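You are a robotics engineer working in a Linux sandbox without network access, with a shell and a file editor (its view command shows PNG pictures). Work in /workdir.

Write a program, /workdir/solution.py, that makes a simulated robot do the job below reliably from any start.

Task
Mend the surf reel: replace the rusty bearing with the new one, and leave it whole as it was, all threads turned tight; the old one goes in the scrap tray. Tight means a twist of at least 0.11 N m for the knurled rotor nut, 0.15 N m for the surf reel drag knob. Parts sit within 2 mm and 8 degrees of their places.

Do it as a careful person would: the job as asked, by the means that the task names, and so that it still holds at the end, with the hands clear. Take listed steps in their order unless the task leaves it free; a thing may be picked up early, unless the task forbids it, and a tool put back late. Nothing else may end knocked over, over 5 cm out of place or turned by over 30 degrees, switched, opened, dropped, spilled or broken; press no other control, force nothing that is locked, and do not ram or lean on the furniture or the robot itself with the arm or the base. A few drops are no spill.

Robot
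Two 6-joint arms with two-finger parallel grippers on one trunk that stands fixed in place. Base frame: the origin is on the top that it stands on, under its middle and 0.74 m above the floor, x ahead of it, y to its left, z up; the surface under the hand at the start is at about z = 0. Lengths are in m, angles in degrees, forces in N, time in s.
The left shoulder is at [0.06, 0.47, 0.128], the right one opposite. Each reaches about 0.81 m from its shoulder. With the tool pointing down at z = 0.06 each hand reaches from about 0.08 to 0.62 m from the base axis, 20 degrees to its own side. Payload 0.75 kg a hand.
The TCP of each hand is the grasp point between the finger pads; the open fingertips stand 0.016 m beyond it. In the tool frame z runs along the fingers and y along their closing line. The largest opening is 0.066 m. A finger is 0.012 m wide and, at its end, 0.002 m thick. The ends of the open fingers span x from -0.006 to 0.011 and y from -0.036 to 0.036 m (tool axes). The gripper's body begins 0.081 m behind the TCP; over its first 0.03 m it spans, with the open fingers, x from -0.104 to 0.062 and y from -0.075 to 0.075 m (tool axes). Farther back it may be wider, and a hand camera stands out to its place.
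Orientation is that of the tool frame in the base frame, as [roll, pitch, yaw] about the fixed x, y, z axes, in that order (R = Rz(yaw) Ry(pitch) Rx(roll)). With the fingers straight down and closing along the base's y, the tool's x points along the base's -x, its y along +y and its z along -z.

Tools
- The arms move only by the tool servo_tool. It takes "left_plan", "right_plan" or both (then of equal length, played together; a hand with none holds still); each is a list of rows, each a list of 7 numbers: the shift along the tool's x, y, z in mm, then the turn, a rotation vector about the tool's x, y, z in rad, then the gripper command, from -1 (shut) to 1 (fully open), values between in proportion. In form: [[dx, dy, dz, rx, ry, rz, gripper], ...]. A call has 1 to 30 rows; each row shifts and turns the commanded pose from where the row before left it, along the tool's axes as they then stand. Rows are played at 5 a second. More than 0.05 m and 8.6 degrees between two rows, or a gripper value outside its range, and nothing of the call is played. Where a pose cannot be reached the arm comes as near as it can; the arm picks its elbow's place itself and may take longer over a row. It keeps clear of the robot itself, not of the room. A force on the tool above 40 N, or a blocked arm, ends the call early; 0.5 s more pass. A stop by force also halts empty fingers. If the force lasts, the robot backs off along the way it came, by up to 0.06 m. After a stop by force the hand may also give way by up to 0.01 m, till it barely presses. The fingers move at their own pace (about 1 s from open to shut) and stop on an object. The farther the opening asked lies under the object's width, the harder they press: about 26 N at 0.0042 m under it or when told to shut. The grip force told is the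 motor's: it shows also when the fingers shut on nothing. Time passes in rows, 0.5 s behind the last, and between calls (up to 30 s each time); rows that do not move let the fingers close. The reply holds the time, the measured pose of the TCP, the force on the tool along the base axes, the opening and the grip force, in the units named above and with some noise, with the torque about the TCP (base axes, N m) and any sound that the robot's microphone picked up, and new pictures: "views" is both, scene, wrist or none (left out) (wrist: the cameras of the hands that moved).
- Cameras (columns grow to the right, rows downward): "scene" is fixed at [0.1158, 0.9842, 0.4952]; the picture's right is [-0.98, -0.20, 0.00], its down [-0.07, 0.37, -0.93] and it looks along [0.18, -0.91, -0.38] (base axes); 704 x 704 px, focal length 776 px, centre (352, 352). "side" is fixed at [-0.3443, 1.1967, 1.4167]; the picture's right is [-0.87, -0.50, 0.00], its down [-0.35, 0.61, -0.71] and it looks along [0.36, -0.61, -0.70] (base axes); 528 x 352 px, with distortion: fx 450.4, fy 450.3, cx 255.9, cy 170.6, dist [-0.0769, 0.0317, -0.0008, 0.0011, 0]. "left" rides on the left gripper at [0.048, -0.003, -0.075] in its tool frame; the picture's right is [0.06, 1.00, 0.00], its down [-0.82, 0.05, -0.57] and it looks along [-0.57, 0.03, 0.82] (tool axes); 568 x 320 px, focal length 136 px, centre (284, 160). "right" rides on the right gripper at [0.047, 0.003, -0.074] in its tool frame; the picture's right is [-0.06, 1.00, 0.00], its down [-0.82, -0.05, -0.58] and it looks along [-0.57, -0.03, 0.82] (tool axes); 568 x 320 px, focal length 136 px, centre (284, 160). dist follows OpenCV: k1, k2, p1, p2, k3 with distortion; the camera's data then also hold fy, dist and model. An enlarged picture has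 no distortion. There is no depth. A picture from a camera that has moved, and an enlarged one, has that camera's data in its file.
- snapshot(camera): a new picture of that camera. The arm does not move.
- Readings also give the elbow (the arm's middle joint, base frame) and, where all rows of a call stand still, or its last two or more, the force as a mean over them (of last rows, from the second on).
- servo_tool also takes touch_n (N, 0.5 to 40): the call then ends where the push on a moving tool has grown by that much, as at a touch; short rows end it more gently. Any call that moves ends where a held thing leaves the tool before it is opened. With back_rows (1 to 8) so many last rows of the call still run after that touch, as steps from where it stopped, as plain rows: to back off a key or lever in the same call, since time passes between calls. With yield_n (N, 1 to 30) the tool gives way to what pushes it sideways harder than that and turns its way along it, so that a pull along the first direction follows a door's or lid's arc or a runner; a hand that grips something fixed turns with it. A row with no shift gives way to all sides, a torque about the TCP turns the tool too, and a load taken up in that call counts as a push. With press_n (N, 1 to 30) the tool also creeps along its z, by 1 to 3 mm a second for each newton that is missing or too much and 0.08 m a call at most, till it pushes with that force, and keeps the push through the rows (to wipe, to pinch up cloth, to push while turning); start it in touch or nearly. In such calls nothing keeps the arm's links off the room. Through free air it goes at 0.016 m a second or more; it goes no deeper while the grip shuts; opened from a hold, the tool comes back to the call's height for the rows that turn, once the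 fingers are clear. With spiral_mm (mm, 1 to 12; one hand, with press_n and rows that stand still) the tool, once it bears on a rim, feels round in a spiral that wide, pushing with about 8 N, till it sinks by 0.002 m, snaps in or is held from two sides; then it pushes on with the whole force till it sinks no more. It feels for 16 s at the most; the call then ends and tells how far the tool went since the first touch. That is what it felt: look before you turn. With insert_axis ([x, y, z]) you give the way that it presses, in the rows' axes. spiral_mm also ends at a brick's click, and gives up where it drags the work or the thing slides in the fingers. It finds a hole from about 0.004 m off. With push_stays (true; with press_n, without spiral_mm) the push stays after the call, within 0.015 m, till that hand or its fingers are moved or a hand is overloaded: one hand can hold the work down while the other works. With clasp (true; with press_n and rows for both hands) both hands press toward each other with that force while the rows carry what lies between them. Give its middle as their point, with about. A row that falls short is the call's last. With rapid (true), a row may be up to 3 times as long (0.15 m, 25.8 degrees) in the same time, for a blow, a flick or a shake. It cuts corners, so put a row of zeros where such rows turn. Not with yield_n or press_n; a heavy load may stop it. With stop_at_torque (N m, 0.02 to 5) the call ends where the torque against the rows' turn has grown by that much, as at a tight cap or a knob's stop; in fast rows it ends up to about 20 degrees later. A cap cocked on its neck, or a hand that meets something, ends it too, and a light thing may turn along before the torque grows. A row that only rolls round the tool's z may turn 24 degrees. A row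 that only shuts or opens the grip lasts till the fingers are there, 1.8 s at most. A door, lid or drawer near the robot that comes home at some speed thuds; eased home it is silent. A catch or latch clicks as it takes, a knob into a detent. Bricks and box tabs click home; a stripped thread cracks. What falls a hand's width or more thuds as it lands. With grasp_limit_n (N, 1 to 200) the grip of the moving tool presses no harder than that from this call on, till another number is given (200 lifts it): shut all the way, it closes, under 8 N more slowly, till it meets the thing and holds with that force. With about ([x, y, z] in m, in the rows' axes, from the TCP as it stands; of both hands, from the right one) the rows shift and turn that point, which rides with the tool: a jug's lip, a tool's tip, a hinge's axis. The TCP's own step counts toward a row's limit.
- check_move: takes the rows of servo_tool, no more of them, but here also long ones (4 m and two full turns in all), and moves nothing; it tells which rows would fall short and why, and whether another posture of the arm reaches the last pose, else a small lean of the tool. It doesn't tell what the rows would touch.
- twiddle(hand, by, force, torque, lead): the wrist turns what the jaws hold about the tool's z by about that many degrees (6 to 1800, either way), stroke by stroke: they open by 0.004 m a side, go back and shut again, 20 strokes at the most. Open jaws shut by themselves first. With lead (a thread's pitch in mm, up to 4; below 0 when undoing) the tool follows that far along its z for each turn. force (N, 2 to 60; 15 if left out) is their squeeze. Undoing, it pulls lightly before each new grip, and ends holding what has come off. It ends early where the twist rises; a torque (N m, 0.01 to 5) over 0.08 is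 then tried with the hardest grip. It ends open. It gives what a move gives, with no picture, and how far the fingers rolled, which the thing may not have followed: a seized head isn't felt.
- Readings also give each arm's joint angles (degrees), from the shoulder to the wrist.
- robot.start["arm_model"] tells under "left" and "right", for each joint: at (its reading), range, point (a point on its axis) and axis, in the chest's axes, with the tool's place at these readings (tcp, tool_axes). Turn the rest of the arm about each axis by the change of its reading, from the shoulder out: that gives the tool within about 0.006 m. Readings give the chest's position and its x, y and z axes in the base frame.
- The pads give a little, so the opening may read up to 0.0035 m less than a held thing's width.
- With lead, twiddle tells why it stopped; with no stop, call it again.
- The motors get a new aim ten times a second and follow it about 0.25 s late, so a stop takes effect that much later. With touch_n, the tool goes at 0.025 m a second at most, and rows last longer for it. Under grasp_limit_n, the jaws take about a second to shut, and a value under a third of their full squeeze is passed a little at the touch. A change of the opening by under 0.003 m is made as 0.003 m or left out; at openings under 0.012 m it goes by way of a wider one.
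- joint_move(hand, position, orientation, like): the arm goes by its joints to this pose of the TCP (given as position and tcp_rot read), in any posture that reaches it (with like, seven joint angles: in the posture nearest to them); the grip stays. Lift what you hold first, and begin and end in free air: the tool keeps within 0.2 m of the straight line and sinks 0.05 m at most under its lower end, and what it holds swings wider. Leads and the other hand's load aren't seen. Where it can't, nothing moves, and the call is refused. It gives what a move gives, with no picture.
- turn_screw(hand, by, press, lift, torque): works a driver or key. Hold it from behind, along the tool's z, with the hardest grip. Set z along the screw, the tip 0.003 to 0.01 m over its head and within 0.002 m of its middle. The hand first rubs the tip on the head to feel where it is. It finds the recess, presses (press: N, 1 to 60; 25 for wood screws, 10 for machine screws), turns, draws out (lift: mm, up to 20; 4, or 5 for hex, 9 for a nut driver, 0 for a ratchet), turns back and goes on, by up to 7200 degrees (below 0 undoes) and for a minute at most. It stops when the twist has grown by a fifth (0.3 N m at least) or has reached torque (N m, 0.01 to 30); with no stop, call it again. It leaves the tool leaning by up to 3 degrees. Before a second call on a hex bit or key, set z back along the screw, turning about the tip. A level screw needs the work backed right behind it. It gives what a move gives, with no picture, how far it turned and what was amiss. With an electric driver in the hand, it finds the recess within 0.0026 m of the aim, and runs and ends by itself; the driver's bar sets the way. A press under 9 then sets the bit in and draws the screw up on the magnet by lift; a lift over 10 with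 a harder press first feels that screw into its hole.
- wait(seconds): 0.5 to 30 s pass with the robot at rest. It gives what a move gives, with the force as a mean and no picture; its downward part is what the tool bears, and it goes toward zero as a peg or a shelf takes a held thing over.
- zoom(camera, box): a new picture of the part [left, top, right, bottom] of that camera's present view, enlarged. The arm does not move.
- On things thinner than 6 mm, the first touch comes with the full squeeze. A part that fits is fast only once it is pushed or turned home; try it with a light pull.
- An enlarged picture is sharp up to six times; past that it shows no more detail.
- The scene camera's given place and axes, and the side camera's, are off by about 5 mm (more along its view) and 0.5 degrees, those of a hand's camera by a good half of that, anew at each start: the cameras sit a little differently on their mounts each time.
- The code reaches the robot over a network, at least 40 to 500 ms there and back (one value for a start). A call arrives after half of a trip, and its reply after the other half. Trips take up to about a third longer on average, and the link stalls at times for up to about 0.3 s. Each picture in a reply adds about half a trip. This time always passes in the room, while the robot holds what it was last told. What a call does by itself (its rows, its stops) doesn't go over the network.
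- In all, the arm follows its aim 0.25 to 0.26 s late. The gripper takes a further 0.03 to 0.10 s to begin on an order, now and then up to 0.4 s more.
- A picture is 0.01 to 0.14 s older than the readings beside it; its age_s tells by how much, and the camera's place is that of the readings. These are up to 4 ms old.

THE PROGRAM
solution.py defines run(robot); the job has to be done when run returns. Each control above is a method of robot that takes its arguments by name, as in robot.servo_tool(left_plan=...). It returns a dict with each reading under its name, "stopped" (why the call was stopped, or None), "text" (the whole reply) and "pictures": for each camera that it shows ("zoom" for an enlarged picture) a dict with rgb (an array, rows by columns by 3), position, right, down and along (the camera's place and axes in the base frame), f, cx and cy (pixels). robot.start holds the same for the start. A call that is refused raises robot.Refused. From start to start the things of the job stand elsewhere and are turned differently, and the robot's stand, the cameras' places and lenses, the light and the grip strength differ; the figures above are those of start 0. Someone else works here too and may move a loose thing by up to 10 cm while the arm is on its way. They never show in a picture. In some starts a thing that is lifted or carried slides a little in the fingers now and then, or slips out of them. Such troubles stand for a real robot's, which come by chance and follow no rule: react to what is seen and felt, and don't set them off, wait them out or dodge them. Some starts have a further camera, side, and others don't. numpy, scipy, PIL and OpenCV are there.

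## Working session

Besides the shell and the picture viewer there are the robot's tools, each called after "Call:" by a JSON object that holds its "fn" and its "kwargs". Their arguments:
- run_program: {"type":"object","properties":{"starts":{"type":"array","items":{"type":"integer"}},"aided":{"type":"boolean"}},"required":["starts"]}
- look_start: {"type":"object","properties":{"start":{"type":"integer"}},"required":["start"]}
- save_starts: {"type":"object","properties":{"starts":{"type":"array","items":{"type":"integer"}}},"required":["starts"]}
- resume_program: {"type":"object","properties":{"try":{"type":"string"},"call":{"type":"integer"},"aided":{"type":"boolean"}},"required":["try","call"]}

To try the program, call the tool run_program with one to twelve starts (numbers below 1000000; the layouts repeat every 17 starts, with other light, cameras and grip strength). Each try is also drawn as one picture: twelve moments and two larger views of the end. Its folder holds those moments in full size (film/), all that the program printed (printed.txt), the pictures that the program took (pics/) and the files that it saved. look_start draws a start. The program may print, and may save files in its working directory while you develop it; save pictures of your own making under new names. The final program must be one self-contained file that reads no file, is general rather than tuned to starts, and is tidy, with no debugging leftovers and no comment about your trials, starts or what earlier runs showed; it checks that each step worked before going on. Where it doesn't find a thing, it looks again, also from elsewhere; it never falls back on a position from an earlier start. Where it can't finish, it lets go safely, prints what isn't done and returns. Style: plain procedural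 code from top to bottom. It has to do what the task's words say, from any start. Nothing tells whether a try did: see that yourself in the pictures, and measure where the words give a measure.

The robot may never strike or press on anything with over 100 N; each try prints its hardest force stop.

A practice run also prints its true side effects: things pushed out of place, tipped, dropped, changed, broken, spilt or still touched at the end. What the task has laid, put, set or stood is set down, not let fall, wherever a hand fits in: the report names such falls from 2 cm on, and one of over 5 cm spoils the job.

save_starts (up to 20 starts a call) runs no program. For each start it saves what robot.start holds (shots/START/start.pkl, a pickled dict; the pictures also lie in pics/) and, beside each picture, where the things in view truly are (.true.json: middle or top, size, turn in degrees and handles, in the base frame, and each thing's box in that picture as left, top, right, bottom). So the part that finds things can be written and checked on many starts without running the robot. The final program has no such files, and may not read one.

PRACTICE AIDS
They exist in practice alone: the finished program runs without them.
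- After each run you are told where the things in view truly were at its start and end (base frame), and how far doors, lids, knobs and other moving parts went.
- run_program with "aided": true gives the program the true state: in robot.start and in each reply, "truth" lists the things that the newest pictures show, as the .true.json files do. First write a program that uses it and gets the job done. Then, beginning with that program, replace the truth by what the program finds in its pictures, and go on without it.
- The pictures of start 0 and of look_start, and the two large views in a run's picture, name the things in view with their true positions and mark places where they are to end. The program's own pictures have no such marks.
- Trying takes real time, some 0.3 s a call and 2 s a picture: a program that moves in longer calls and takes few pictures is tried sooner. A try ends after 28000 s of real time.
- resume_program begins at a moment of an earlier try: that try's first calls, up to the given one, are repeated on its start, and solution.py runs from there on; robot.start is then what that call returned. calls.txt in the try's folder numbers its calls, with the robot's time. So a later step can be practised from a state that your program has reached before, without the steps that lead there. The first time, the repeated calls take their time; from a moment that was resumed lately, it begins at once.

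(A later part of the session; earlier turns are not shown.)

```bash
cd /workdir && sed -n 1,330p src/h_work.py
```

```text
# ---------------------------------------------------------------- handling

WRIST_END = 165    # degrees
FLAT = 12 * MM     # parts lower than this are taken with the fingertips on the table


def shut(hand, part, place):
    """Grip the part that stands at the place."""
    set_width(hand, 0)
    show('shut on ' + part.name, hand)  # DEV
    if abs(hand.width - (part.girth if part.lie else part.width)) > (3 if part.lie else 2) * MM:
        set_width(hand, part.opening)
        raise Setback('the fingers did not close on the ' + part.name)
    hand.load, hand.span, part.handled = part, hand.width, True
    hand.hold = inverse(tool_pose(hand)) @ frame(place, downward(tool_yaw(hand)))


def let_go(hand):
    part, hand.load = hand.load, None
    set_width(hand, part.opening)


def rise(hand, height, stride=8 * MM):
    pose = tool_pose(hand)
    if height > pose[2, 3]:
        move(hand, shifted(pose, (height - pose[2, 3]) * UP), stride)


def foot_of(hand):
    return carry(tool_pose(hand), hand.hold[:3, 3])


def both_hands(job, first):
    return first, job.left if first is job.right else job.right


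def plan_pick(job, part, taker, least=6 * MM):
    """The most useful way in which one of the hands can take the part from the table, or None."""
    hands = both_hands(job, taker)
    if part.lie and part is job.parts.rotor:
        return plan_tipping(job, hands, part, least)
    if part.lie:
        plans = (plan_righting(job, hand, part, least, enough) for enough in (60, 0) for hand in hands)
    else:
        plans = (plan_grip(job, hand, part, part.place, leans, least) for leans in ((0,), LEANS) for hand in hands)
    plan = next(filter(None, plans), None)
    if not plan and part is job.parts.knob and not part.lie:    # by its rim instead of its wing
        part.lie = SimpleNamespace(tilt=0, way=0)
        plan = plan_pick(job, part, taker, least)
        part.lie = plan and part.lie
    return plan


def neighbours(job, part, place):
    """The other loose parts near the place that a hand can take, the nearest first."""
    near = [other for other in vars(job.parts).values() if other is not part and other.state == 'table'
            and not in_tray(job, other.place) and np.linalg.norm(other.place - place) < 0.12 + other.radius]
    return sorted((other for other in near if plan_pick(job, other, job.worker)), key=lambda other: np.linalg.norm(other.place - place))


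def in_the_way(job, part, taker):
    """The neighbour that has to go first if the part is to be taken; None if moving them is no help."""
    near = neighbours(job, part, part.place)
    for count, other in enumerate(near, 1):
        for gone in near[:count]:
            gone.state = 'gone'
        plan = plan_pick(job, part, taker)
        for gone in near[:count]:
            gone.state = 'table'
        if plan:
            return other
    return None


def shift_aside(job, part):
    pick_up(job, part, job.worker)
    put_aside(job, part, job.worker)


def way_to_pick(job, part, taker):
    """A plan for taking the part, with neighbours moved away if need be; failing that, one for pushing it into the open."""
    for _ in range(4):
        plan = plan_pick(job, part, taker)
        other = None if plan else in_the_way(job, part, taker)
        if other is None:
            break
        part.stray = True
        persist(job, shift_aside, other)
    plan = (plan or plan_pick(job, part, taker, 3 * MM) or plan_sweep(job, both_hands(job, taker), part)
            or plan_pick(job, part, taker, 0))
    if not plan:
        part.state = 'lost'
        raise Setback('the hands have no room for the ' + part.name)
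    return plan


def see_from(job, hand, part, pose):
    """Bring the hand to the pose and measure the part from there; False if it isn't seen."""
    travel(job, hand, pose)
    settle(hand, pose, 2 * MM, 3 * MM, 1.2)
    return any(inspect(job, hand, part, grid_round(part.place, radius * MM, 1.5 * MM, np.array([-4, 0, 4]) * MM)) for radius in (15, 30))


def push_along(job, part, plan):
    """Push the part with the nearly shut fingers, and see where it has got to."""
    hand = plan.hand
    log('SWEEP', part.name, hand.name, part.place, plan.push, round(heading(plan.pose()[:3, 1]) - 90), np.degrees(plan.pose()[:2, 2]).round(), part.lie)  # DEV
    set_width(hand, PUSH_WIDTH)
    see_from(job, hand, part, plan.pose() @ BACK_OFF)
    part.state, part.handled, start = 'lost', True, plan.pose()
    move(hand, start @ BACK_OFF, 0.01)
    slide(hand, shifted(start, -4 * MM * UP) if top_of(part) < FLAT else start, 4 * MM, 6, 7 * MM)
    relax(hand)
    if tool_pose(hand)[2, 3] < start[2, 3] + 8 * MM:
        slide(hand, shifted(tool_pose(hand), plan.push), 5 * MM, 9, 10 * MM)
        relax(hand)
        move(hand, shifted(start, 2 * MM * UP), 0.015)
        part.place = part.place + plan.push / 2
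    withdraw(hand, TRAVEL)
    find_on_table(job, part)


def hover_over(job, part, taker):
    """Bring a hand over the part, see it from there and give the plan for taking it."""
    for _ in range(7):
        plan = way_to_pick(job, part, taker)
        hand, pose = plan.hand, plan.pose()
        employ(job, hand)
        if plan.push is not None:
            push_along(job, part, plan)
            continue
        least = min(room_for(job, hand, part, pose), 6 * MM) - 3 * MM
        log('PICK', part.name, hand.name, part.place, round(heading(pose[:3, 1]) - 90), np.degrees(pose[:2, 2]).round(), room_for(job, hand, part, pose), part.lie)  # DEV
        set_width(hand, part.opening)
        if not see_from(job, hand, part, hover(part, pose)):
            part.state = 'lost'
            raise Setback('the %s is not where it was' % part.name)
        change, pose = gap(pose, plan.pose()), plan.pose()
        if np.linalg.norm(change[3:]) < np.radians(20) and room_for(job, hand, part, pose) >= least:
            settle(hand, hover(part, pose), 1.2 * MM, 4 * MM, 1.2)
            return plan
    raise Setback('no grip on the %s is found' % part.name)


def pick_up(job, part, taker):
    """Take a part from the table; a toppled one so that it is more upright when it is put down."""
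    plan = hover_over(job, part, taker)
    hand, pose = plan.hand, plan.pose()
    flat = part.height < FLAT and not part.lie
    near = shifted(pose, (4.5 if flat else 5 if part.lie else 0) * MM * UP)
    move(hand, near, 6 * MM)
    settle(hand, near, 0.6 * MM, 1.2 * MM, 1)
    if flat or part.lie:
        slide(hand, shifted(pose, -(9 if flat else 1) * MM * UP))
        relax(hand)
    if flat:
        part.place = np.r_[part.place[:2], carry(tool_pose(hand), [[-1.5 * MM, 0, TOUCH], [8.3 * MM, 0, TOUCH]])[:, 2].min()]
    shut(hand, part, part.place)
    if part.lie:
        hand.hold, part.yaw = inverse(plan.release) @ frame(np.zeros(3), downward(0)), None
    part.state, part.leaning = 'held', plan.leaning
    part.facing = None if part.yaw is None else part.yaw - tool_yaw(hand)
    rise(hand, tool_pose(hand)[2, 3] + 10 * MM, 5 * MM)


def set_down(job, part, spot, pose):
    """Lower the held part till it stands, let go and see that it stays."""
    hand, above = job.active, shifted(pose, 22 * MM * UP)
    log('SET DOWN', part.name, hand.name, spot)  # DEV
    travel(job, hand, above)
    settle(hand, above, 2 * MM, 3 * MM, 1)
    for _ in range(3):
        touched = not slide(hand, shifted(pose, -14 * MM * UP), 2 * MM)
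        relax(hand)
        if foot_of(hand)[2] < spot[2] + 13 * MM:
            break
    if not touched or foot_of(hand)[2] > spot[2] + 13 * MM:
        job.bare &= np.linalg.norm(MAP - spot, axis=-1) > part.radius
        job.to_clutter = distances(~job.bare)
        raise Setback('the %s did not come to stand on the table' % part.name)
    toppled = bool(part.lie)
    part.state, part.place, part.stray, part.lie = 'table', np.r_[foot_of(hand)[:2], spot[2]], False, None
    part.yaw = None if part.yaw is None else tool_yaw(hand) + part.facing
    let_go(hand)
    move(hand, tool_pose(hand) @ frame([0, 0, -0.075]) if toppled else hover(part, tool_pose(hand)), 7 * MM)
    if toppled or not inspect(job, hand, part, grid_round(part.place, 12 * MM, 1.5 * MM, np.array([-4, 0, 4]) * MM)):
        part.state = 'lost'
        find_on_table(job, part)


def put_aside(job, part, taker):
    """Set the held part down where the taker can get it; failing that, anywhere, and clear a place between the hands."""
    hand = job.active
    taker = hand if part.lie else taker
    found = free_spot(job, hand, part, taker)
    if found:
        set_down(job, part, *found)
    elif hand is taker:
        raise GiveUp('there is no room on the table for the ' + part.name)
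    else:
        put_aside(job, part, hand)
        near = neighbours(job, part, job.axis if job.handover is None else job.handover)
        if not near:
            raise GiveUp('the hands have no place to hand over the ' + part.name)
        persist(job, shift_aside, near[0])


def take_upright(job, part, taker):
    """Get the part into the taker's hand, handing it over by way of the table if need be."""
    for _ in range(6):
        if part.state == 'table':
            pick_up(job, part, taker)
        if job.active is taker and not part.leaning:
            return
        put_aside(job, part, taker)
    raise Setback('the %s cannot be taken upright' % part.name)


# ---------------------------------------------------------------- work at the shaft

def thread_foot(part):
    return part.seat + np.clip(part.thread - part.wound, 0, part.thread) / 360 * part.pitch


def grip_on_shaft(job, part):
    """Look at the part on the shaft and take hold of it."""
    hand = job.worker
    employ(job, hand)
    set_width(hand, part.opening)
    if not look_at_shaft(job, part):
        part.state = 'lost'
        raise Setback('the %s is not on the shaft' % part.name)
    if part.first_height is None:
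        part.first_height = part.place[2]
        if part not in (job.parts.washer, job.parts.spool):
            job.axis_marks.append(part.place * [1, 1, 0])
            job.axis = np.mean(job.axis_marks, 0)
        if part is job.parts.old:
            job.parts.new.first_height = part.first_height
    height = part.place[2] - part.first_height + part.seat
    part.place = job.axis + (thread_foot(part) if abs(height - thread_foot(part)) < 3 * MM else height) * UP
    pose = grip_pose(part, part.place, fitting_yaw(part, working_yaw(job, hand)))
    move(hand, shifted(pose, (min(LOOKOUT, pose[2, 3] + part.height + 4 * MM - part.hold) - pose[2, 3]) * UP), 10 * MM)
    settle(hand, shifted(pose, (tool_pose(hand)[2, 3] - pose[2, 3]) * UP), 1 * MM, 3 * MM, 1)
    move(hand, shifted(pose, 1 * MM * UP), 5 * MM)
    settle(hand, pose, 0.6 * MM, 0.8 * MM, tries=6)
    shut(hand, part, part.place)
    part.facing = None if part.yaw is None else part.yaw - tool_yaw(hand)


def turn_part(hand, part, degrees, **options):
    """Turn the held part along its thread; False if the twist ended it early."""
    before, start = thread_foot(part), wrist_angle(hand)
    part.wound += degrees
    sink, part.wound = before - thread_foot(part), part.wound - degrees
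    whole = roll(hand, degrees, sink, **options)
    part.wound += wrist_angle(hand) - start
    return whole


def grip_anew(job, part, sense):
    """Open, wind the wrist back against the sense of the turning, and shut again."""
    hand, period = job.worker, 10 if part.yaw is None else 180
    let_go(hand)
    back = (WRIST_END + 2 + sense * wrist_angle(hand)) // period * period
    if back > 0:
        roll(hand, -sense * back)
    part.place = job.axis + thread_foot(part) * UP
    settle(hand, grip_pose(part, part.place, tool_yaw(hand)), 1.2 * MM, 1.5 * MM, 1.2, 10)
    shut(hand, part, part.place)


def comes_free(hand):
    """A light pull tells whether the part is off its thread."""
    before, sent, way = tool_pose(hand), hand.sent, hand.way
    slide(hand, shifted(before, 12 * MM * UP), 2 * MM, 7, 7 * MM)
    show('tug %.1f' % ((tool_pose(hand)[2, 3] - before[2, 3]) / MM), hand)  # DEV
    if tool_pose(hand)[2, 3] - before[2, 3] > 3.5 * MM:
        return True
    hand.way = way
    command(hand, [sent])
    return False


def unscrew(job, part):
    hand = job.worker
    while not (part.wound < 0 and comes_free(hand)):
        if part.wound < -1100:
            part.wound = 0
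            raise Setback('the %s does not come off its thread' % part.name)
        if wrist_angle(hand) < 60 - WRIST_END:
            grip_anew(job, part, -1)
        turn_part(hand, part, -WRIST_END - wrist_angle(hand))
        show('unscrew %.0f' % part.wound, hand)  # DEV
    part.wound = 0


def lift_off(job, part):
    """Take the part off the shaft."""
    hand = job.worker
    grip_on_shaft(job, part)
    if part.thread:
        unscrew(job, part)
    if part in (job.parts.old, job.parts.new):
        clear = shifted(tool_pose(hand), max(part.gate + 5 * MM - foot_of(hand)[2], 4 * MM) * UP)
        if not slide(hand, clear, 2.5 * MM, 15, 15 * MM, wiggle=23):
            raise Setback('the %s is stuck' % part.name)
    for _ in range(3):
        rise(hand, tool_pose(hand)[2, 3] + SHAFT_TOP + 12 * MM - foot_of(hand)[2], 5 * MM)
        if foot_of(hand)[2] > SHAFT_TOP + 5 * MM:
            part.state, part.leaning, part.misfit = 'held', False, False
            return
    raise Setback('the %s does not come off the shaft' % part.name)


def measure_hold(hand, part):
    """See how the part sits in the fingers."""
    view = look(hand, around(part, foot_of(hand), 8 * MM) if part.radius < 0.04 else foot_of(hand) + part.face[1] * UP + 0.032 * circle(8))
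    if part.width < part.radius:    # the fingers hide all but the near rim, which tells little of its height
        seen = measure(view, part, foot_of(hand) + np.outer(np.arange(-8, 8, 0.5) * MM, view.tool[:3, 0]), 1 * MM, None, 0.14)
    else:
        places = grid_round(foot_of(hand), 6 * MM, 1 * MM, np.arange(-6, 5, 2) * MM)
        seen = measure(view, part, places, 2 * MM, view.tool[:3, 1], 0.3)
    if seen is None or abs(seen.tilt) > 4.5:
        raise Setback('the %s sits askew in the fingers' % part.name)
    foot = carry(inverse(view.tool), seen.place)
    log('hold', part.name, (foot / MM).round(1), 'expected', (hand.hold[:3, 3] / MM).round(1), 'tilt', round(seen.tilt, 1))  # DEV
    if abs(foot[0] - part.ahead) > 4 * MM:
        raise Setback('the %s has slid in the fingers' % part.name)
    hand.hold = frame(foot)
```

```bash
cd /workdir && sed -n 330,600p src/h_work.py; cat src/dev.py; cat y2.py
```

```text
    hand.hold = frame(foot)


def goes_on(job, part):
    """Whether the part that has been lowered on what it fits on has gone over it; a thread is started."""
    hand = job.worker
    depth = part.gate - foot_of(hand)[2]
    log('gate', part.name, (foot_of(hand) - job.axis) / MM)  # DEV
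    if part.thread and depth > (-1.5 if part is job.parts.knob else 2) * MM:
        relax(hand)
        part.state, part.wound = 'reel', 0
        turn_part(hand, part, min(120, WRIST_END - wrist_angle(hand)), stop_at_torque=0.2)
        if depth < 2 * MM and comes_free(hand):
            part.state = 'held'
        return part.state == 'reel'
    if part is job.parts.new and -1 * MM < depth < 2 * MM:
        slide(hand, shifted(tool_pose(hand), -7 * MM * UP), 1.5 * MM, 8, wiggle=23)
    return foot_of(hand)[2] < part.gate - 2 * MM


def thread_on(job, part):
    """Put the held part over the shaft and lower it as far as it goes without screwing."""
    hand = job.worker
    yaw = job.bail - part.facing if part is job.parts.rotor else working_yaw(job, hand)

    def over_axis(height, offset=0.0):
        return frame(job.axis + offset + height * UP, downward(yaw)) @ frame(-hand.hold[:3, 3])

    travel(job, hand, over_axis(SHAFT_TOP + 15 * MM))
    measure_hold(hand, part)
    settle(hand, over_axis(SHAFT_TOP + 7 * MM), 0.8 * MM)
    if part.gate < SHAFT_TOP and not slide(hand, over_axis(part.gate + 5 * MM), 4 * MM, 7, 6 * MM):
        raise Setback('the %s does not go over the shaft' % part.name)
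    for offset in np.r_[np.zeros((2, 3)), 1 * MM * circle(4), 1.8 * MM * circle(6)]:
        above = over_axis(part.gate + 3.5 * MM, offset)
        if settle(hand, above, 0.35 * MM, 2 * MM, tries=10) or settle(hand, above, 0.7 * MM, 2 * MM, 1.2):
            log('above', part.name, offset / MM, (foot_of(hand) - job.axis) / MM)  # DEV
            dip(hand, foot_of(hand)[2] - part.gate + 6 * MM)
            if goes_on(job, part):
                break
            relax(hand)
        rise(hand, over_axis(part.gate + 6 * MM)[2, 3], 3 * MM)
        move(hand, over_axis(part.gate + 6 * MM, offset), 3 * MM)
        measure_hold(hand, part)
    else:
        raise Setback('the %s does not go on' % part.name)
    part.state = 'reel'
    if not part.thread:
        down = shifted(tool_pose(hand), (part.seat - 6 * MM - foot_of(hand)[2]) * UP)
        if part is job.parts.new:
            slide(hand, down, 2.5 * MM, 8, 6 * MM, wiggle=23)
        else:
            slide(hand, down, 2.5 * MM, 6)
        part.place = foot_of(hand)
        relax(hand)
        let_go(hand)
    log('down', part.name, (foot_of(hand) - job.axis) / MM)  # DEV


def press_home(job, part):
    """Press the bearing down on its seat with both fingertips."""
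    hand = job.worker
    rise(hand, part.place[2] + part.height + TIP + 10 * MM)
    set_width(hand, 17 * MM)

    def tips_at(height):
        return frame(job.axis + height * UP, downward(working_yaw(job, hand))) @ frame([-PAD_MIDDLE, 0, -TIP])

    travel(job, hand, tips_at(part.place[2] + part.height + 6 * MM))
    settle(hand, tips_at(part.place[2] + part.height + 5 * MM), 0.6 * MM)
    slide(hand, tips_at(part.seat + part.height - 12 * MM), 2 * MM, 14, 9 * MM)
    part.place = job.axis + (tool_pose(hand)[2, 3] - TOUCH - part.height) * UP
    log('pressed', part.place / MM)  # DEV
    relax(hand)
    rise(hand, LOOKOUT)
    set_width(hand, part.opening)


def twist_felt(hand, rests):
    """The twist about the shaft: just after a turn, or the mean of what stays over some rests."""
    twists = [] if rests else [hand.reply[hand.name + '_ft_torque'][2]]
    for _ in range(rests):
        play(hand, still(hand))
        twists.append(hand.reply[hand.name + '_ft_torque'][2])
    log('      twists', twists)  # DEV
    return np.mean(twists)


def screw_on(job, part):
    """Run the part down its thread, then tighten it step by step, feeling the twist beyond the wrist's own drag."""
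    hand, drags, strained, wary = job.worker, [0.04], 0, 0
    if hand.load is None:
        grip_on_shaft(job, part)
    else:
        grip_anew(job, part, 1)
    while part.wound < part.thread + 720:
        if wrist_angle(hand) > WRIST_END - 15:
            grip_anew(job, part, 1)
        stroke = min(WRIST_END - wrist_angle(hand), part.thread - 150 - part.wound)
        if wary <= 0 and stroke > 15:
            if turn_part(hand, part, stroke, stop_at_torque=0.16):
                drags.append(twist_felt(hand, 2))
                show('screw %.0f' % part.wound, hand)  # DEV
                continue
            wary = 20
        step = 3.5 if wary > 0 else 12
        turn_part(hand, part, step)
        twist, wary = twist_felt(hand, 0) - np.median(drags), wary - step
        if twist > 0.06:
            twist = twist_felt(hand, 3) - np.median(drags)
        log('   tighten %.0f: %.3f' % (part.wound, twist), 'drag %.3f' % np.median(drags), 'z %.1f' % (tool_pose(hand)[2, 3] / MM))  # DEV
        if twist > 0.05:
            strained, wary = strained + step, 16
        if twist > part.tight * (1.4 if strained < 100 else 1.15):
            let_go(hand)
            return
    part.misfit = True
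    raise Setback('the %s does not get tight' % part.name)


def check_seated(job, part):
    if not look_at_shaft(job, part):
        part.state = 'lost'
        raise Setback('the %s is not on the shaft' % part.name)
    part.misfit = abs(part.place[2] - part.first_height) > (3 if part.radius < 25 * MM else 2) * MM
    log('SEATED', part.name, (part.place - job.axis) / MM, part.first_height / MM, part.yaw, part.wound)  # DEV
    if part.misfit:
        raise Setback('the %s does not sit as it did' % part.name)


# ---------------------------------------------------------------- the job

def take_off(job, part):
    if part.state == 'reel':
        lift_off(job, part)
    if part.state == 'held':
        put_aside(job, part, job.worker)


def scrap(job, part):
    """Take the part off the reel and lay it in the scrap tray."""
    if part.state == 'reel':
        lift_off(job, part)
    for _ in range(4):
        nearer = min((job.right, job.left), key=lambda hand: np.linalg.norm(job.tray[:3, 3] - hand.pivots[1]))
        if part.state == 'table' and in_tray(job, part.place):
            if part.laid or not plan_pick(job, part, nearer):
                return
            part.laid = True    # what has fallen in gets one try at being laid down properly
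        if part.state == 'table':
            pick_up(job, part, nearer)
        hand = job.active
        plan = plan_release(job, hand, part, job.tray[:3, 3] + TRAY_FLOOR * UP, (0, -15, 15), 6 * MM)
        if plan:
            job.tray = search(job, hand, job.tray[:3, 3], tray_in, 'scrap tray')
            plan = plan_release(job, hand, part, job.tray[:3, 3] + TRAY_FLOOR * UP, (0, -15, 15), 6 * MM)
        if plan:
            set_down(job, part, job.tray[:3, 3] + TRAY_FLOOR * UP, plan[0])
            part.laid = True
            job.tray = search(job, hand, job.tray[:3, 3], tray_in, 'scrap tray')
        else:
            put_aside(job, part, nearer)
    raise Setback('the %s is not in the tray' % part.name)


def fetch(job, part):
    """Take a part that has fallen beside the reel away from it, while the reel is stripped."""
    if part.state == 'table' and part.stray and np.linalg.norm((part.place - job.axis)[:2]) < 0.08 + part.radius:
        shift_aside(job, part)


def put_on(job, part):
    if part.state == 'reel' and part.misfit:
        take_off(job, part)
    if part.state != 'reel':
        take_upright(job, part, job.worker)
        thread_on(job, part)
    if part.thread:
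        screw_on(job, part)
    if part is job.parts.new:
        press_home(job, part)
    rise(job.worker, LOOKOUT)
    check_seated(job, part)


def note_bail(job, part):
    """See how the rotor stands before the nut can take it round."""
    if not look_at_shaft(job, part):
        raise Setback('the bail is not to be seen')
    job.bail = part.yaw


def square_up(job, part):
    """Turn the rotor so that its bail stands as it did."""
    for _ in range(4):
        check_seated(job, part)
        if abs(wrapped(part.yaw - job.bail)) < 3.5:
            return
        grip_on_shaft(job, part)
        roll(job.worker, wrapped(part.yaw - job.bail))
        relax(job.worker)
        let_go(job.worker)
        rise(job.worker, LOOKOUT)
    raise Setback('the bail does not stand as it did')


def clear_hand(job):
    """After a setback: leave on the reel what is on the reel, set down what is held, and lift the hand."""
    hand, part = job.active, job.active.load
    if part and not holding(hand):
        part.state, part.place = 'lost', foot_of(hand)
    if part and part.state != 'held':
        hand.load = None
        relax(hand)
        set_width(hand, part.opening)
    withdraw(hand, TRAVEL)
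    if hand.load:
        put_aside(job, part, job.worker)


def persist(job, step, *part):
    for attempt in range(8):
        try:
            if attempt:
                clear_hand(job)
            if part and part[0].state == 'lost':
                whereabouts(job, *part)
            return step(job, *part)
        except Setback as setback:
            print('Trying again:', setback)
        except GiveUp:
            if step is take_off and part[0].state == 'lost':    # it may show once the reel is stripped
                return
            raise
    raise GiveUp('it went wrong too often')


def run(robot):
    dev_start(robot)  # DEV
    job = new_job(robot)
    parts = job.parts
    steps = ([('find the reel', find_reel), ('look round', survey)]
             + [('take off the ' + part.name, take_off, part) for part in (parts.knob, parts.spool, parts.washer)]
             + [('look at the bail', note_bail, parts.rotor)]
             + [('take off the ' + part.name, take_off, part) for part in (parts.nut, parts.rotor)]
             + [('scrap the rusty bearing', scrap, parts.old)]
             + [('have the %s at hand' % part.name, fetch, part) for part in (parts.knob, parts.spool, parts.washer, parts.nut)]
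             + [('put on the ' + part.name, put_on, part) for part in (parts.new, parts.rotor, parts.nut)]
             + [('square up the rotor', square_up, parts.rotor)]
             + [('put on the ' + part.name, put_on, part) for part in (parts.washer, parts.spool, parts.knob)])
    try:
        while steps:
            dev_step(job, steps[0][0])  # DEV
            persist(job, *steps[0][1:])
            steps.pop(0)
        print('The reel is mended.')
    except GiveUp as reason:
        print('Giving up: %s. Not done: %s.' % (reason, ', '.join(step[0] for step in steps)))
    dev_step(job, 'end')  # DEV
    for _ in range(3):
        try:
            clear_hand(job)
            park(job, job.active)
            return
        except (Setback, GiveUp) as reason:
            print('While clearing the hand:', reason)
# DEV helpers
import pickle, os
np.set_printoptions(precision=4, suppress=True, linewidth=170)
DEV = SimpleNamespace(n=0, robot=None, clock=0, views=[])
def log(*a):
    print(*a, flush=True)
def keep(hand, view):
    DEV.n += 1; view.n = DEV.n
    if DEV.robot is not None:
        os.makedirs('views', exist_ok=True)
        d = dict(view.__dict__); d['rgb'] = np.round(view.rgb).clip(0, 255).astype(np.uint8); d.update(hand=hand.name, width=hand.width, mount=hand.mount, offsets=hand.offsets)
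        pickle.dump(d, open('views/%03d.pkl' % DEV.n, 'wb'))
    return view
def draw(view, outline, camera, good, tag):
    im = np.ascontiguousarray(view.rgb[:, :, ::-1]).clip(0, 255).astype(np.uint8)
    for u, g in zip(project(view, outline[:, :3], camera), good):
        if np.abs(u).max() < 5000: cv2.circle(im, tuple(int(k) for k in u * 16), 12, (0, 255, 0) if g else (0, 0, 255), -1, cv2.LINE_AA, 4)
    os.makedirs('fits', exist_ok=True); cv2.imwrite('fits/%03d_%s.jpg' % (getattr(view, 'n', 0), tag), im)
def truth(reply, name):
    T = reply['truth']; T = T['things'] if isinstance(T, dict) else T
    return next((t for t in T if t['name'] == name), None)
def show(tag, hand):
    r = hand.reply; h = hand.name; T = tool_pose(hand)
    log(tag, 't', r['clock'], 'p', (T[:3, 3] / MM).round(1), 'tilt', np.degrees(T[:2, 2]).round(1), 'yaw', round(heading(T[:3, 1]) - 90, 1), 'F', r[h + '_wrist_force'], 'T', r[h + '_ft_torque'], 'w', r[h + '_grip_width'], r[h + '_finger_force'], r['stopped'] or '', extra(r))
def extra(r):
    return [l for l in r['text'].split('\n') if not l.startswith(('left_', 'right_', 'clock', 'chest', 'left joints', 'right joints'))]
def save_state(name, **k):
    def strip(v):
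        return SimpleNamespace(**{a: b for a, b in v.__dict__.items() if a not in ('robot', 'reply')}) if hasattr(v, 'robot') else v
    pickle.dump({a: strip(b) for a, b in k.items()}, open(name + '.pkl', 'wb'))
def load_state(robot, path):
    d = pickle.load(open('/workdir/runs/' + path + '.pkl', 'rb'))
    for v in d.values():
        if hasattr(v, 'told_mount'):
            v.robot = robot; note(v, robot.start)
    return d
def scene_zoom(robot, point, half=0.06, camera='scene'):
    c = DEV.scene; d = np.array(point) - c['position']; z = d @ c['along']
    u, v, k = c['cx'] + c['f'] * (d @ c['right']) / z, c['cy'] + c['f'] * (d @ c['down']) / z, c['f'] * half / z
    return robot.zoom(camera='scene', box=[int(max(0, u - k)), int(max(0, v - k)), int(min(704, u + k)), int(min(704, v + k))])


def tr(robot,stand,names,z=.17,half=.04):
    zz=scene_zoom(robot,carry(stand,[0,0,z]),half)
    for n in names:
        t=truth(zz,n); log('   ',n,t and (t['centre'],t['size'],t['yaw'],t['tilt'],t['foot_top_z']))
    return zz
def resume(robot,path,start):
    DEV.robot=robot; DEV.scene=pickle.load(open('/workdir/shots/%d/start.pkl'%start,'rb'))['pictures']['scene']
    d=load_state(robot,path)
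    for v in d.values():
        if hasattr(v,'told_mount') and not hasattr(v,'first_picture'): v.first_picture=pickle.load(open('/workdir/shots/%d/start.pkl'%start,'rb'))['pictures'][v.name]
    return d
def go(h,g,stride=.035,**k):
    move(h,g,stride); settle(h,g,**k)
def alltruth(zz):
    for t in zz['truth']:
        if t.get('centre') and t['centre'][1]<.5: log('     T',t['name'],t.get('centre'),t.get('size'),t.get('yaw'),t.get('tilt'),t.get('foot_top_z'))
def roll0(h,deg,rise=0,step=24,**o):
    n=int(np.ceil(abs(deg)/step))
    return play(h,[[0,0,-rise/MM/n,0,0,np.radians(deg/n),h.grip]]*n,**o)
def putdown0(h,spot,z,width,yaw=0):
    go(h,frame(spot+[0,0,.23],downward(yaw)),across=2*MM,height=4*MM)
    go(h,frame(spot+[0,0,z+.012],downward(yaw)),across=1*MM)
    for dz in (.006,.003,.001,-.001,-.003,-.005):
        move(h,frame(spot+[0,0,z+dz],downward(yaw)),.004,rest=2); show('down',h)
        if h.reply[h.name+'_wrist_force'][2]>5: break
    set_width(h,width); move(h,frame(spot+[0,0,z+.03],downward(yaw)),.01); look(h,spot+.03*circle(8))
    go(h,frame(spot+[0,0,.23],downward(yaw)),across=2*MM,height=4*MM)
def dev_start(robot):
    import time
    DEV.robot = robot; DEV.scene = robot.start['pictures']['scene']; DEV.t0 = time.time()
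def dev_step(job, name):
    import time
    h = job.active
    log('=== %s   t=%.0f real=%.0f view=%d' % (name, max(job.left.reply['clock'], job.right.reply['clock']), time.time() - DEV.t0, DEV.n))
    if 'truth' in h.robot.start and job.stand is not None:
        for t in h.robot.snapshot(camera=h.name).get('truth', []):
            if t.get('centre') and t['centre'][1] < .5 and t['name'] != 'leaflet': log('     T', t['name'], t['centre'], t.get('yaw'), t.get('tilt'))
import builtins
_out = open('log.txt', 'w')
def log(*a):
    builtins.print(*a, file=_out, flush=True)
def print(*a):
    log(*a); builtins.print(*a, flush=True)
def draw_toppled(view, canvas, tag):
    im = cv2.resize(np.nan_to_num(view.rgb[:, :, ::-1]).clip(0, 255).astype(np.uint8), None, fx=2, fy=2)
    big = cv2.resize(canvas, None, fx=2, fy=2, interpolation=0)
    im[(big != np.roll(big, 1, 0)) | (big != np.roll(big, 1, 1))] = (255, 0, 255)
    DEV.last = im; DEV.k = getattr(DEV, 'k', 0) + 1
    if DEV.robot is not None:
        os.makedirs('fits', exist_ok=True); cv2.imwrite('fits/%03d_%s%d.jpg' % (DEV.n, tag, DEV.k), im)
_command = command
DEV.slips, DEV.rng = 0, None
NAMES = {'drag knob': 'surf reel drag knob', 'spool': 'surf reel spool', 'shim washer': 'red shim washer', 'rotor nut': 'knurled rotor nut', 'rotor': 'reel rotor'}
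def command(hand, aims, rest=1, wiggle=0):
    if DEV.rng is None:
        DEV.rng = np.random.default_rng(int(abs(hand.robot.start['pictures']['scene']['position'][0]) * 1e6))
    part = hand.load
    if part and part.state == 'held' and len(aims) >= 4 and not wiggle and DEV.slips < 4 and tool_pose(hand)[2, 3] > .06 and DEV.rng.random() < 0.09:
        DEV.slips += 1
        k = DEV.rng.integers(1, len(aims) - 1)
        rows = []
        for i, aim in enumerate(aims[:k + 3]):
            step = inverse(forward(hand, hand.sent)[0]) @ forward(hand, aim)[0]
            rows.append([*step[:3, 3] / MM, *turn_of(step[:3, :3]), hand.grip if i < k else min(1, 2 * (hand.span + .007) / FULL_WIDTH - 1)])
            hand.sent = aim
        hand.load = None
        try:
            play(hand, rows + [[0] * 6 + [rows[-1][6]]] * 4)
            play(hand, still(hand, 6))
        finally:
            hand.load = part
        name = NAMES.get(part.name, part.name)
        t = truth(hand.robot.snapshot(camera=hand.name), name) or truth(hand.robot.snapshot(camera='scene'), name)
        log('DROP', part.name, (tool_pose(hand)[:3, 3] / MM).round(), t and (t['centre'], t['tilt']))
        return play(hand, still(hand))
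    _command(hand, aims, rest, wiggle)
```

```bash
cd /workdir && cat src/c_see.py; cat fake.py; cat t4.py; cat t3.py; cat y.py; cat sl.sh; cat lg.sh
```

```text
# ---------------------------------------------------------------- pictures

RED, BLUE, GREY = np.array([1.0, 0, 0]), np.array([0, 0, 1.0]), np.ones(3) / 3
GREEN = np.array([0, 1.0, 0])
WOOD = np.array([0.245, 0, -0.34])    # log(channel / green)
TINTS = {   # least and most of log(red / green) and log(blue / green)
    'wood': ((0.12, -0.60), (0.42, -0.18)), 'grey': ((-0.2, -0.23), (0.23, 0.2)), 'blue': ((-9, 0.25), (-0.2, 9)),
    'red': ((0.45, -0.25), (9, 9)), 'brass': ((-9, -9), (9, -0.62)), 'rust': ((0.42, -0.62), (9, -0.27))}


def camera_pose(picture):
    axes = np.c_[picture['right'], picture['down'], picture['along']]
    return frame(picture['position'], Rotation.from_matrix(axes).as_matrix())


def white_balance(picture):
    """The gains of the colour channels that give the table top its usual colour."""
    rgb = cv2.GaussianBlur(np.asarray(picture['rgb'], np.float32), (0, 0), 1.5)
    logs = np.log(rgb[tinted(rgb, 'wood')] + 8)
    return np.exp(WOOD - np.median(logs - logs[:, 1:2], 0)).astype(np.float32) if len(logs) > 2000 else np.float32(1)


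def view_of(hand, picture):
    """A picture that the resting hand's camera took, with the camera's true pose."""
    tool = tool_pose(hand)
    return SimpleNamespace(
        rgb=cv2.GaussianBlur(np.asarray(picture['rgb'], np.float32), (0, 0), 0.8) * hand.balance, joints=hand.joints,
        tool=tool, pose=tool @ hand.mount, f=picture['f'], centre=np.array([picture['cx'], picture['cy']]) - 0.5)


def project(view, points, pose=None):
    local = carry(inverse(view.pose if pose is None else pose), points)
    return view.centre + view.f * local[..., :2] / np.maximum(local[..., 2:], 0.005)


def look(hand, points=None, margin=5):
    """A new picture, enlarged round the points if there are any."""
    if points is None:
        return keep(hand, view_of(hand, hand.robot.snapshot(camera=hand.name)['pictures'][hand.name]))
    whole = hand.first_picture
    size = np.array(whole['rgb'].shape[1::-1])
    pixels = project(SimpleNamespace(pose=tool_pose(hand) @ hand.mount, f=whole['f'],
                                     centre=np.array([whole['cx'], whole['cy']])), points)
    low, high = np.clip(pixels.min(0) - margin, 0, size), np.clip(pixels.max(0) + margin, 0, size)
    half = size / 2 * np.clip(((high - low) / size).max(), 1 / 6, 1)
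    middle = np.clip((low + high) / 2, half, size - half)
    box = [int(round(v)) for v in (*(middle - half), *(middle + half))]
    return keep(hand, view_of(hand, hand.robot.zoom(camera=hand.name, box=box)['pictures']['zoom']))


def colours(view, pixels):
    """Colours at the pixels, NaN outside the picture."""
    flat = np.clip(pixels, -9999, 9999).astype(np.float32).reshape(-1, 2)
    grid = np.resize(flat, (len(flat) // 1024 + 1, 1024, 2))
    found = cv2.remap(view.rgb, grid, None, cv2.INTER_LINEAR, borderValue=(np.nan,) * 3)
    return found.reshape(-1, 3)[:len(flat)].reshape(*pixels.shape[:-1], 3)


def tinted(rgb, tint):
    logs = np.log(rgb + 8)
    shade = logs[..., ::2] - logs[..., 1:2]
    return ((shade > TINTS[tint][0]) & (shade < TINTS[tint][1])).all(-1)


def woodiness(rgb):
    return (rgb[..., 0] - rgb[..., 2]) / (rgb[..., 0] + rgb[..., 2] + 12)


def plan_view(view, middle, half, step):
    """The picture redrawn on the level plane through middle: rows along x, columns along y."""
    ticks = np.arange(-round(half / step), round(half / step) + 1) * step
    points = np.stack(np.meshgrid(ticks, ticks, [0.0], indexing='ij'), -1)[:, :, 0] + middle
    return colours(view, project(view, points)), points


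def edge(points, along, rising, channel):
    """Rows of an outline: a point, the edge's direction, the side where the channel is brighter, the channel."""
    return np.hstack(np.broadcast_arrays(np.asarray(points, float), along, rising, channel))


def ring_edge(middle, radius, count, sign, channel):
    """A level circle; sign 1 where it is brighter outside."""
    outward = circle(count)
    return edge(middle + radius * outward, np.cross(UP, outward), sign * outward, channel)


def edge_pixels(view, outline, camera):
    points = outline[:, :3]
    pixels = project(view, points, camera)
    along = project(view, points + 1e-5 * outline[:, 3:6], camera) - pixels
    normals = along[:, ::-1] * [-1, 1] / (np.linalg.norm(along, axis=1)[:, None] + 1e-12)
    rising = project(view, points + 1e-5 * outline[:, 6:9], camera) - pixels
    return pixels, normals * np.sign((rising * normals).sum(1))[:, None]


def nearest_edges(view, outline, pixels, normals, reach):
    """For each outline point, the distance along its normal to the best edge, and whether there is one."""
    steps = np.arange(-reach - 1, reach + 1.01, 0.5)
    profile = colours(view, pixels[:, None] + steps[:, None] * normals[:, None])
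    profile = (profile * outline[:, None, 9:]).sum(2)
    slope, steps = np.nan_to_num(profile[:, 2:] - profile[:, :-2], nan=-999), steps[1:-1]
    best = np.clip((slope * np.exp(-0.5 * (steps / reach) ** 2)).argmax(1), 1, len(steps) - 2)
    before, peak, after = (slope[np.arange(len(best)), best + k] for k in (-1, 0, 1))
    found = (peak > 3) & (peak >= before) & (peak >= after) & (before > -999) & (after > -999)
    return steps[best] + 0.25 * np.clip((before - after) / (before - 2 * peak + after - 1e-9), -2, 2), found


def fit_outline(view, outline, camera_at, spread, reaches, start=None, slack=1.0):
    """Fit the parameters of camera_at(parameters), the camera's pose in the outline's frame, to the edges.

    spread is how far each parameter is expected to lie from zero. Gives the parameters, which outline
    points lie on an edge, and the covariance of the parameters.
    """
    spread = np.array(spread, float)
    values = np.zeros(len(spread)) if start is None else start / spread
    for reach in reaches:
        pixels, normals = edge_pixels(view, outline, camera_at(values * spread))
        distance, found = nearest_edges(view, outline, pixels, normals, reach)
        slopes = np.transpose([((project(view, outline[:, :3], camera_at((values + step) * spread)) - pixels)
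                                * normals).sum(1) / 1e-3 for step in np.eye(len(spread)) * 1e-3])
        change = np.zeros(len(spread))
        for scale in np.geomspace(reach, max(reach / 8, 0.5), 8):
            weights = found / (1 + ((distance - slopes @ change) / scale) ** 2) ** 2 / max(scale, 1) ** 2
            normal = slopes.T @ (weights[:, None] * slopes) + np.eye(len(spread))
            change = np.linalg.solve(normal, slopes.T @ (weights * distance) - values)
        values = values + change
    return values * spread, found & (np.abs(distance - slopes @ change) < slack), np.linalg.inv(normal) * np.outer(spread, spread)


def contrast(view, outline, pixels, normals, reach):
    """How well edges stand at the pixels, for any number of leading axes."""
    sides = [(colours(view, pixels + k * reach * normals) * outline[:, 9:]).sum(-1) for k in (1, -1)]
    return np.tanh(np.nan_to_num(sides[0] - sides[1]) / 25).mean(-1)


def finger_outline(width):
    edges = []
    for side in (-1, 1):
        near = np.array([8.34 * MM, side * (width / 2 - 0.13 * MM), TIP])
        for start, way, lengths, rising in (
                (near + [0, side * 2.13 * MM, 0], [0.21, side * 0.417, -1], np.linspace(1, 14, 14), [1, 0, 0]),
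                (near, [-1, 0, 0], np.linspace(1.2, 8.6, 10), [0, -side, 0]),
                (near - [9.82 * MM, 0, 0], [-0.357, side * 0.1, -1], np.linspace(1.5, 30, 14), [0, -side, 0])):
            edges.append(edge(start + np.outer(lengths * MM, way), way, rising, GREY))
    return np.vstack(edges)


def fit_mount(hand):
    """The share of the open fingers' outline that is seen, and how the camera sits on the gripper by it."""
    outline = finger_outline(hand.width)
    view = look(hand, carry(tool_pose(hand), outline[:, :3]), 16)
    pixels, normals = edge_pixels(view, outline, hand.told_mount)
    shifts = np.array(list(itertools.product(range(-10, 11), range(-10, 11), range(-10, 11, 2)))) * MM
    scores = contrast(view, outline, project(view, outline[:, :3] - shifts[:, None], hand.told_mount), normals, 4)
    step, good, _ = fit_outline(view, outline, lambda s: nudged(hand.told_mount, s), [4 * MM] * 3 + [0.004] * 3,
                                (6, 4, 3, 3), np.r_[shifts[scores.argmax()], 0, 0, 0])
    log('mount', hand.name, (step[:3] / MM).round(1), np.degrees(step[3:]).round(2), good.mean().round(2))  # DEV
    draw(view, outline, nudged(hand.told_mount, step), good, 'mount')  # DEV
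    return good.mean(), nudged(hand.told_mount, step)


exec(open('/workdir/lib.py').read())
import json
class R: pass
def fake(k):
    r=R(); r.start=pickle.load(open('/workdir/shots/%d/start.pkl'%k,'rb'))
    job=new_job(r); T={}
    for f in glob.glob('/workdir/shots/%d/pics/*.true.json'%k):
        d=json.load(open(f)); d=d['things'] if isinstance(d,dict) else d
        for t in d: T[t['name']]=t
    L=[(.24,.02,.229,-.115),(.29,-.18,.482,-.169),(.24,.02,.253,-.124),(.29,-.08,.354,-.172),(.29,-.08,.34,.004),(.24,.02,.367,-.12),(.29,-.08,.116,-.021),(.29,.02,.425,-.065),(.19,-.08,.172,-.167),(.29,.02,.3,-.123),(.19,-.08,.177,-.246),(.29,-.03,.225,-.113),(.24,-.08,.192,-.004),(.24,-.08,.235,.001),(.19,.02,.11,-.193),(.19,.02,.196,-.172),(.19,-.03,.122,-.27)][k]
    job.stand=frame([L[0],L[1],0]); job.axis=job.stand[:3,3]; job.worker=job.left if L[1]>0 else job.right; job.active=job.worker
    job.tray=frame([L[0],L[1]+.19,0],yawed(90))
    for p in vars(job.parts).values(): p.place=job.axis+p.seat*UP
    job.parts.new.state='table'; job.parts.new.place=np.array([L[2],L[3],0])
    lf=T.get('leaflet') or dict(centre=[L[0]+.3,L[1]+.29,.13],yaw=-90); c=lf['centre']
    tall=distance_to(block(frame([c[0],c[1],0],yawed(lf['yaw'])),(.21,.096)),MAP)<=0
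    tall|=(MAP[...,1]<-.6)|(MAP[...,0]>.68)
    job.to_tall=distances(tall)
    known=np.min([distance_to(o,MAP) for o in obstacles(job)],0)<.01
    job.to_clutter=distances(tall|known|in_tray(job,MAP)); job.leaf=c
    return job
exec(open('fake.py').read())
import time, sys
from multiprocessing import Pool
def case(a):
    name,tilt,stage,seed=a; rng=np.random.default_rng(seed); job=fake(int(rng.integers(17))); job.parts.new.state='gone'
    order=['knob','spool','washer','nut','rotor']
    for n in order[:order.index(name)+1] if stage=='on' else order: getattr(job.parts,n).state='gone'
    p=getattr(job.parts,name)
    while True:
        q=job.axis+np.r_[rng.normal(0,.09,2),0]; r=min(p.radius,.035)
        if min(distance_to(o,q) for o in obstacles(job,p) if o.underside<.03 and o.top>.012)>r and q[0]>.05 and not in_tray(job,q) and on_map(job.to_tall,q)>r and (abs(distance_to(plate_block(job),q+0)-r/2)>r/2-1e-9 or r>.025): break
    q[2]=floor_at(job,q[None])[0]; p.state='table'; p.place=q; p.lie=SimpleNamespace(tilt=tilt,way=rng.uniform(0,360)) if tilt else None
    if not tilt and name in('knob','rotor'): p.yaw=rng.uniform(0,360)
    t0=time.time()
    for n in range(4):
        plan=plan_pick(job,p,job.worker,3*MM)
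        if plan: return n,q-job.axis,time.time()-t0
        plan=plan_sweep(job,(job.right,job.left),p)
        if not plan: break
        p.place=p.place+plan.push*.8; p.place[2]=floor_at(job,p.place[None])[0]
    return (8 if plan_pick(job,p,job.worker,0) else -1),q-job.axis,time.time()-t0
if __name__=='__main__':
  with Pool(os.cpu_count()) as pool:
    for name,tilt in (('spool',0),('spool',180),('spool',92),('knob',0),('knob',147),('nut',0),('nut',90),('washer',0),('rotor',0),('rotor',93)):
      for stage in ('on',):
        R=pool.map(case,[(name,tilt,stage,s) for s in range(30)]); L=np.array([r[0] for r in R])
        print(name,tilt,stage,[int((L==k).sum()) for k in (0,1,2,3,8,-1)], [tuple((r[1][:2]*100).round().astype(int).tolist()) for r in R if r[0]<0][:9], '%.0f'%max(r[2] for r in R),flush=True)
exec(open('fake.py').read())
import time
D=pickle.load(open('drops.pkl','rb'))
ims=[]; S={}
for r,n,t,ns in sorted(D,key=lambda d:(d[1],d[2]['tilt'])):
    k=int(r[9:])%17; job=fake(k); part=[p for p in vars(job.parts).values() if p.name==n][0]
    L=[l for l in open('runs/%s/log.txt'%r) if l.startswith('stand [')][-1].replace('[',' ').replace(']',' ').split()
    job.stand=frame([float(L[1]),float(L[2]),0],yawed(float(L[4]))); job.axis=job.stand[:3,3]
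    for p in list(vars(job.parts).values())[:6]:
        p.state='gone'; p.handled=True
        if p is part: break
    for p in vars(job.parts).values():
        if p.state=='reel': p.place=job.axis+p.seat*UP
    v=V(r,ns[0]); c=np.array(t['centre'])*[1,1,0]; job.active.width=v.width
    def look(hand,pts): return v
    def draw(*a): pass
    msgs=[]
    def log(*a): msgs.append(' '.join(map(str,a)))
    t0=time.time()
    f=loose_part_in(job,part,v,c+[.04,.03,0],.15)
    print(r[4:],n,t['tilt'],'->',f and (((f[0]-c)/MM).round(0),f[1] and (f[1].tilt,round(f[1].way))), '%.1fs'%(time.time()-t0), [m[m.index('match'):][:21] for m in msgs if 'match' in m])
    if (not f or np.linalg.norm((f[0]-c)[:2])>.015 or r[4:] in ('start20','start23') and n=='spool'): ims.append(bgr(without_known(job,v,part).rgb)); cv2.putText(ims[-1],r[4:]+n,(2,12),0,.5,(255,255,255))
while len(ims)%3: ims.append(ims[0]*0)
cv2.imwrite('m.png',np.vstack([np.hstack(ims[i:i+3]) for i in range(0,len(ims),3)]))
_put_aside = put_aside
DEV.dropped = set()
NAMES = {'drag knob': 'surf reel drag knob', 'spool': 'surf reel spool', 'shim washer': 'red shim washer', 'rotor nut': 'knurled rotor nut', 'rotor': 'reel rotor'}
def put_aside(job, part, taker):
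    h = job.active
    if part.name in DEV.dropped or part.name not in NAMES:
        return _put_aside(job, part, taker)
    DEV.dropped.add(part.name)
    rng = np.random.default_rng(int(abs(h.robot.start['pictures']['scene']['position'][0]) * 1e6) + len(DEV.dropped))
    sg = 1 if h.name == 'left' else -1
    spot = job.axis + [rng.uniform(-.03, .12), rng.uniform(.1, .2) * -1 if sg < 0 else rng.choice([-.09, .1]), 0]
    spot = viewpoint(h, spot, 0) if sg < 0 else spot
    yaw, a, tilt, z = rng.uniform(0, 180), rng.uniform(0, 2 * np.pi), rng.uniform(35, 60), rng.uniform(.2, .23)
    for k in (1, .6, .3, 0):
        try:
            travel(job, h, frame(spot + TRAVEL * UP, downward(yaw)))
            move(h, frame(spot + (z if sg < 0 else TRAVEL) * UP, turned(k * np.radians(tilt) * np.array([np.cos(a), np.sin(a), 0])) @ downward(yaw))); break
        except Setback as e:
            log('lean', e)
            if not holding(h): raise
    part.state, part.place, h.load = 'lost', foot_of(h), None
    set_width(h, FULL_WIDTH); play(h, still(h, 8))
    t = truth(h.robot.snapshot(camera=h.name), NAMES[part.name]) or truth(h.robot.snapshot(camera='scene'), NAMES[part.name])
    print('DROP', part.name, t and (t['centre'], t['tilt']))
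    try:
        whereabouts(job, part)
    except GiveUp as e:
        print('NOT FOUND', part.name); part.state = 'gone'; return
    if part.lie:
        try:
            persist(job, lambda j, p: (take_upright(j, p, j.worker), _put_aside(j, p, j.worker)), part)
            t = truth(job.active.robot.snapshot(camera=job.active.name), NAMES[part.name])
            print('RIGHTED', part.name, t and (t['centre'], t['tilt']))
        except GiveUp as e:
            print('NOT RIGHTED', part.name, e); part.state = 'gone'
_put_on = put_on
def put_on(job, part):
    if part.state == 'gone':
        raise GiveUp('gone')
    _put_on(job, part)
#!/bin/bash
# events only
grep "^DROP\|^FOUND\|^PICK\|^SET DOWN\|^Trying\|^Giving\|^STOPPED\|^===\|^SEATED\|^SWEEP" runs/$1/log.txt | sed 's/namespace//; s/np.float64//; s/\([0-9]\.[0-9]\{4\}\)[0-9]*/\1/g; s/  */ /g; s/ real=[0-9]*//' | cut -c1-${2:-125}
#!/bin/bash
# short log of a run
grep -v "slide z\|^settled\|twists\|^     T\|^shut on\|^unscrew\|^screw\|tighten\|^bail\|^tray\|^tug\|^     step\|stand fit\|plate match" runs/$1/log.txt | cut -c1-${2:-150}
```

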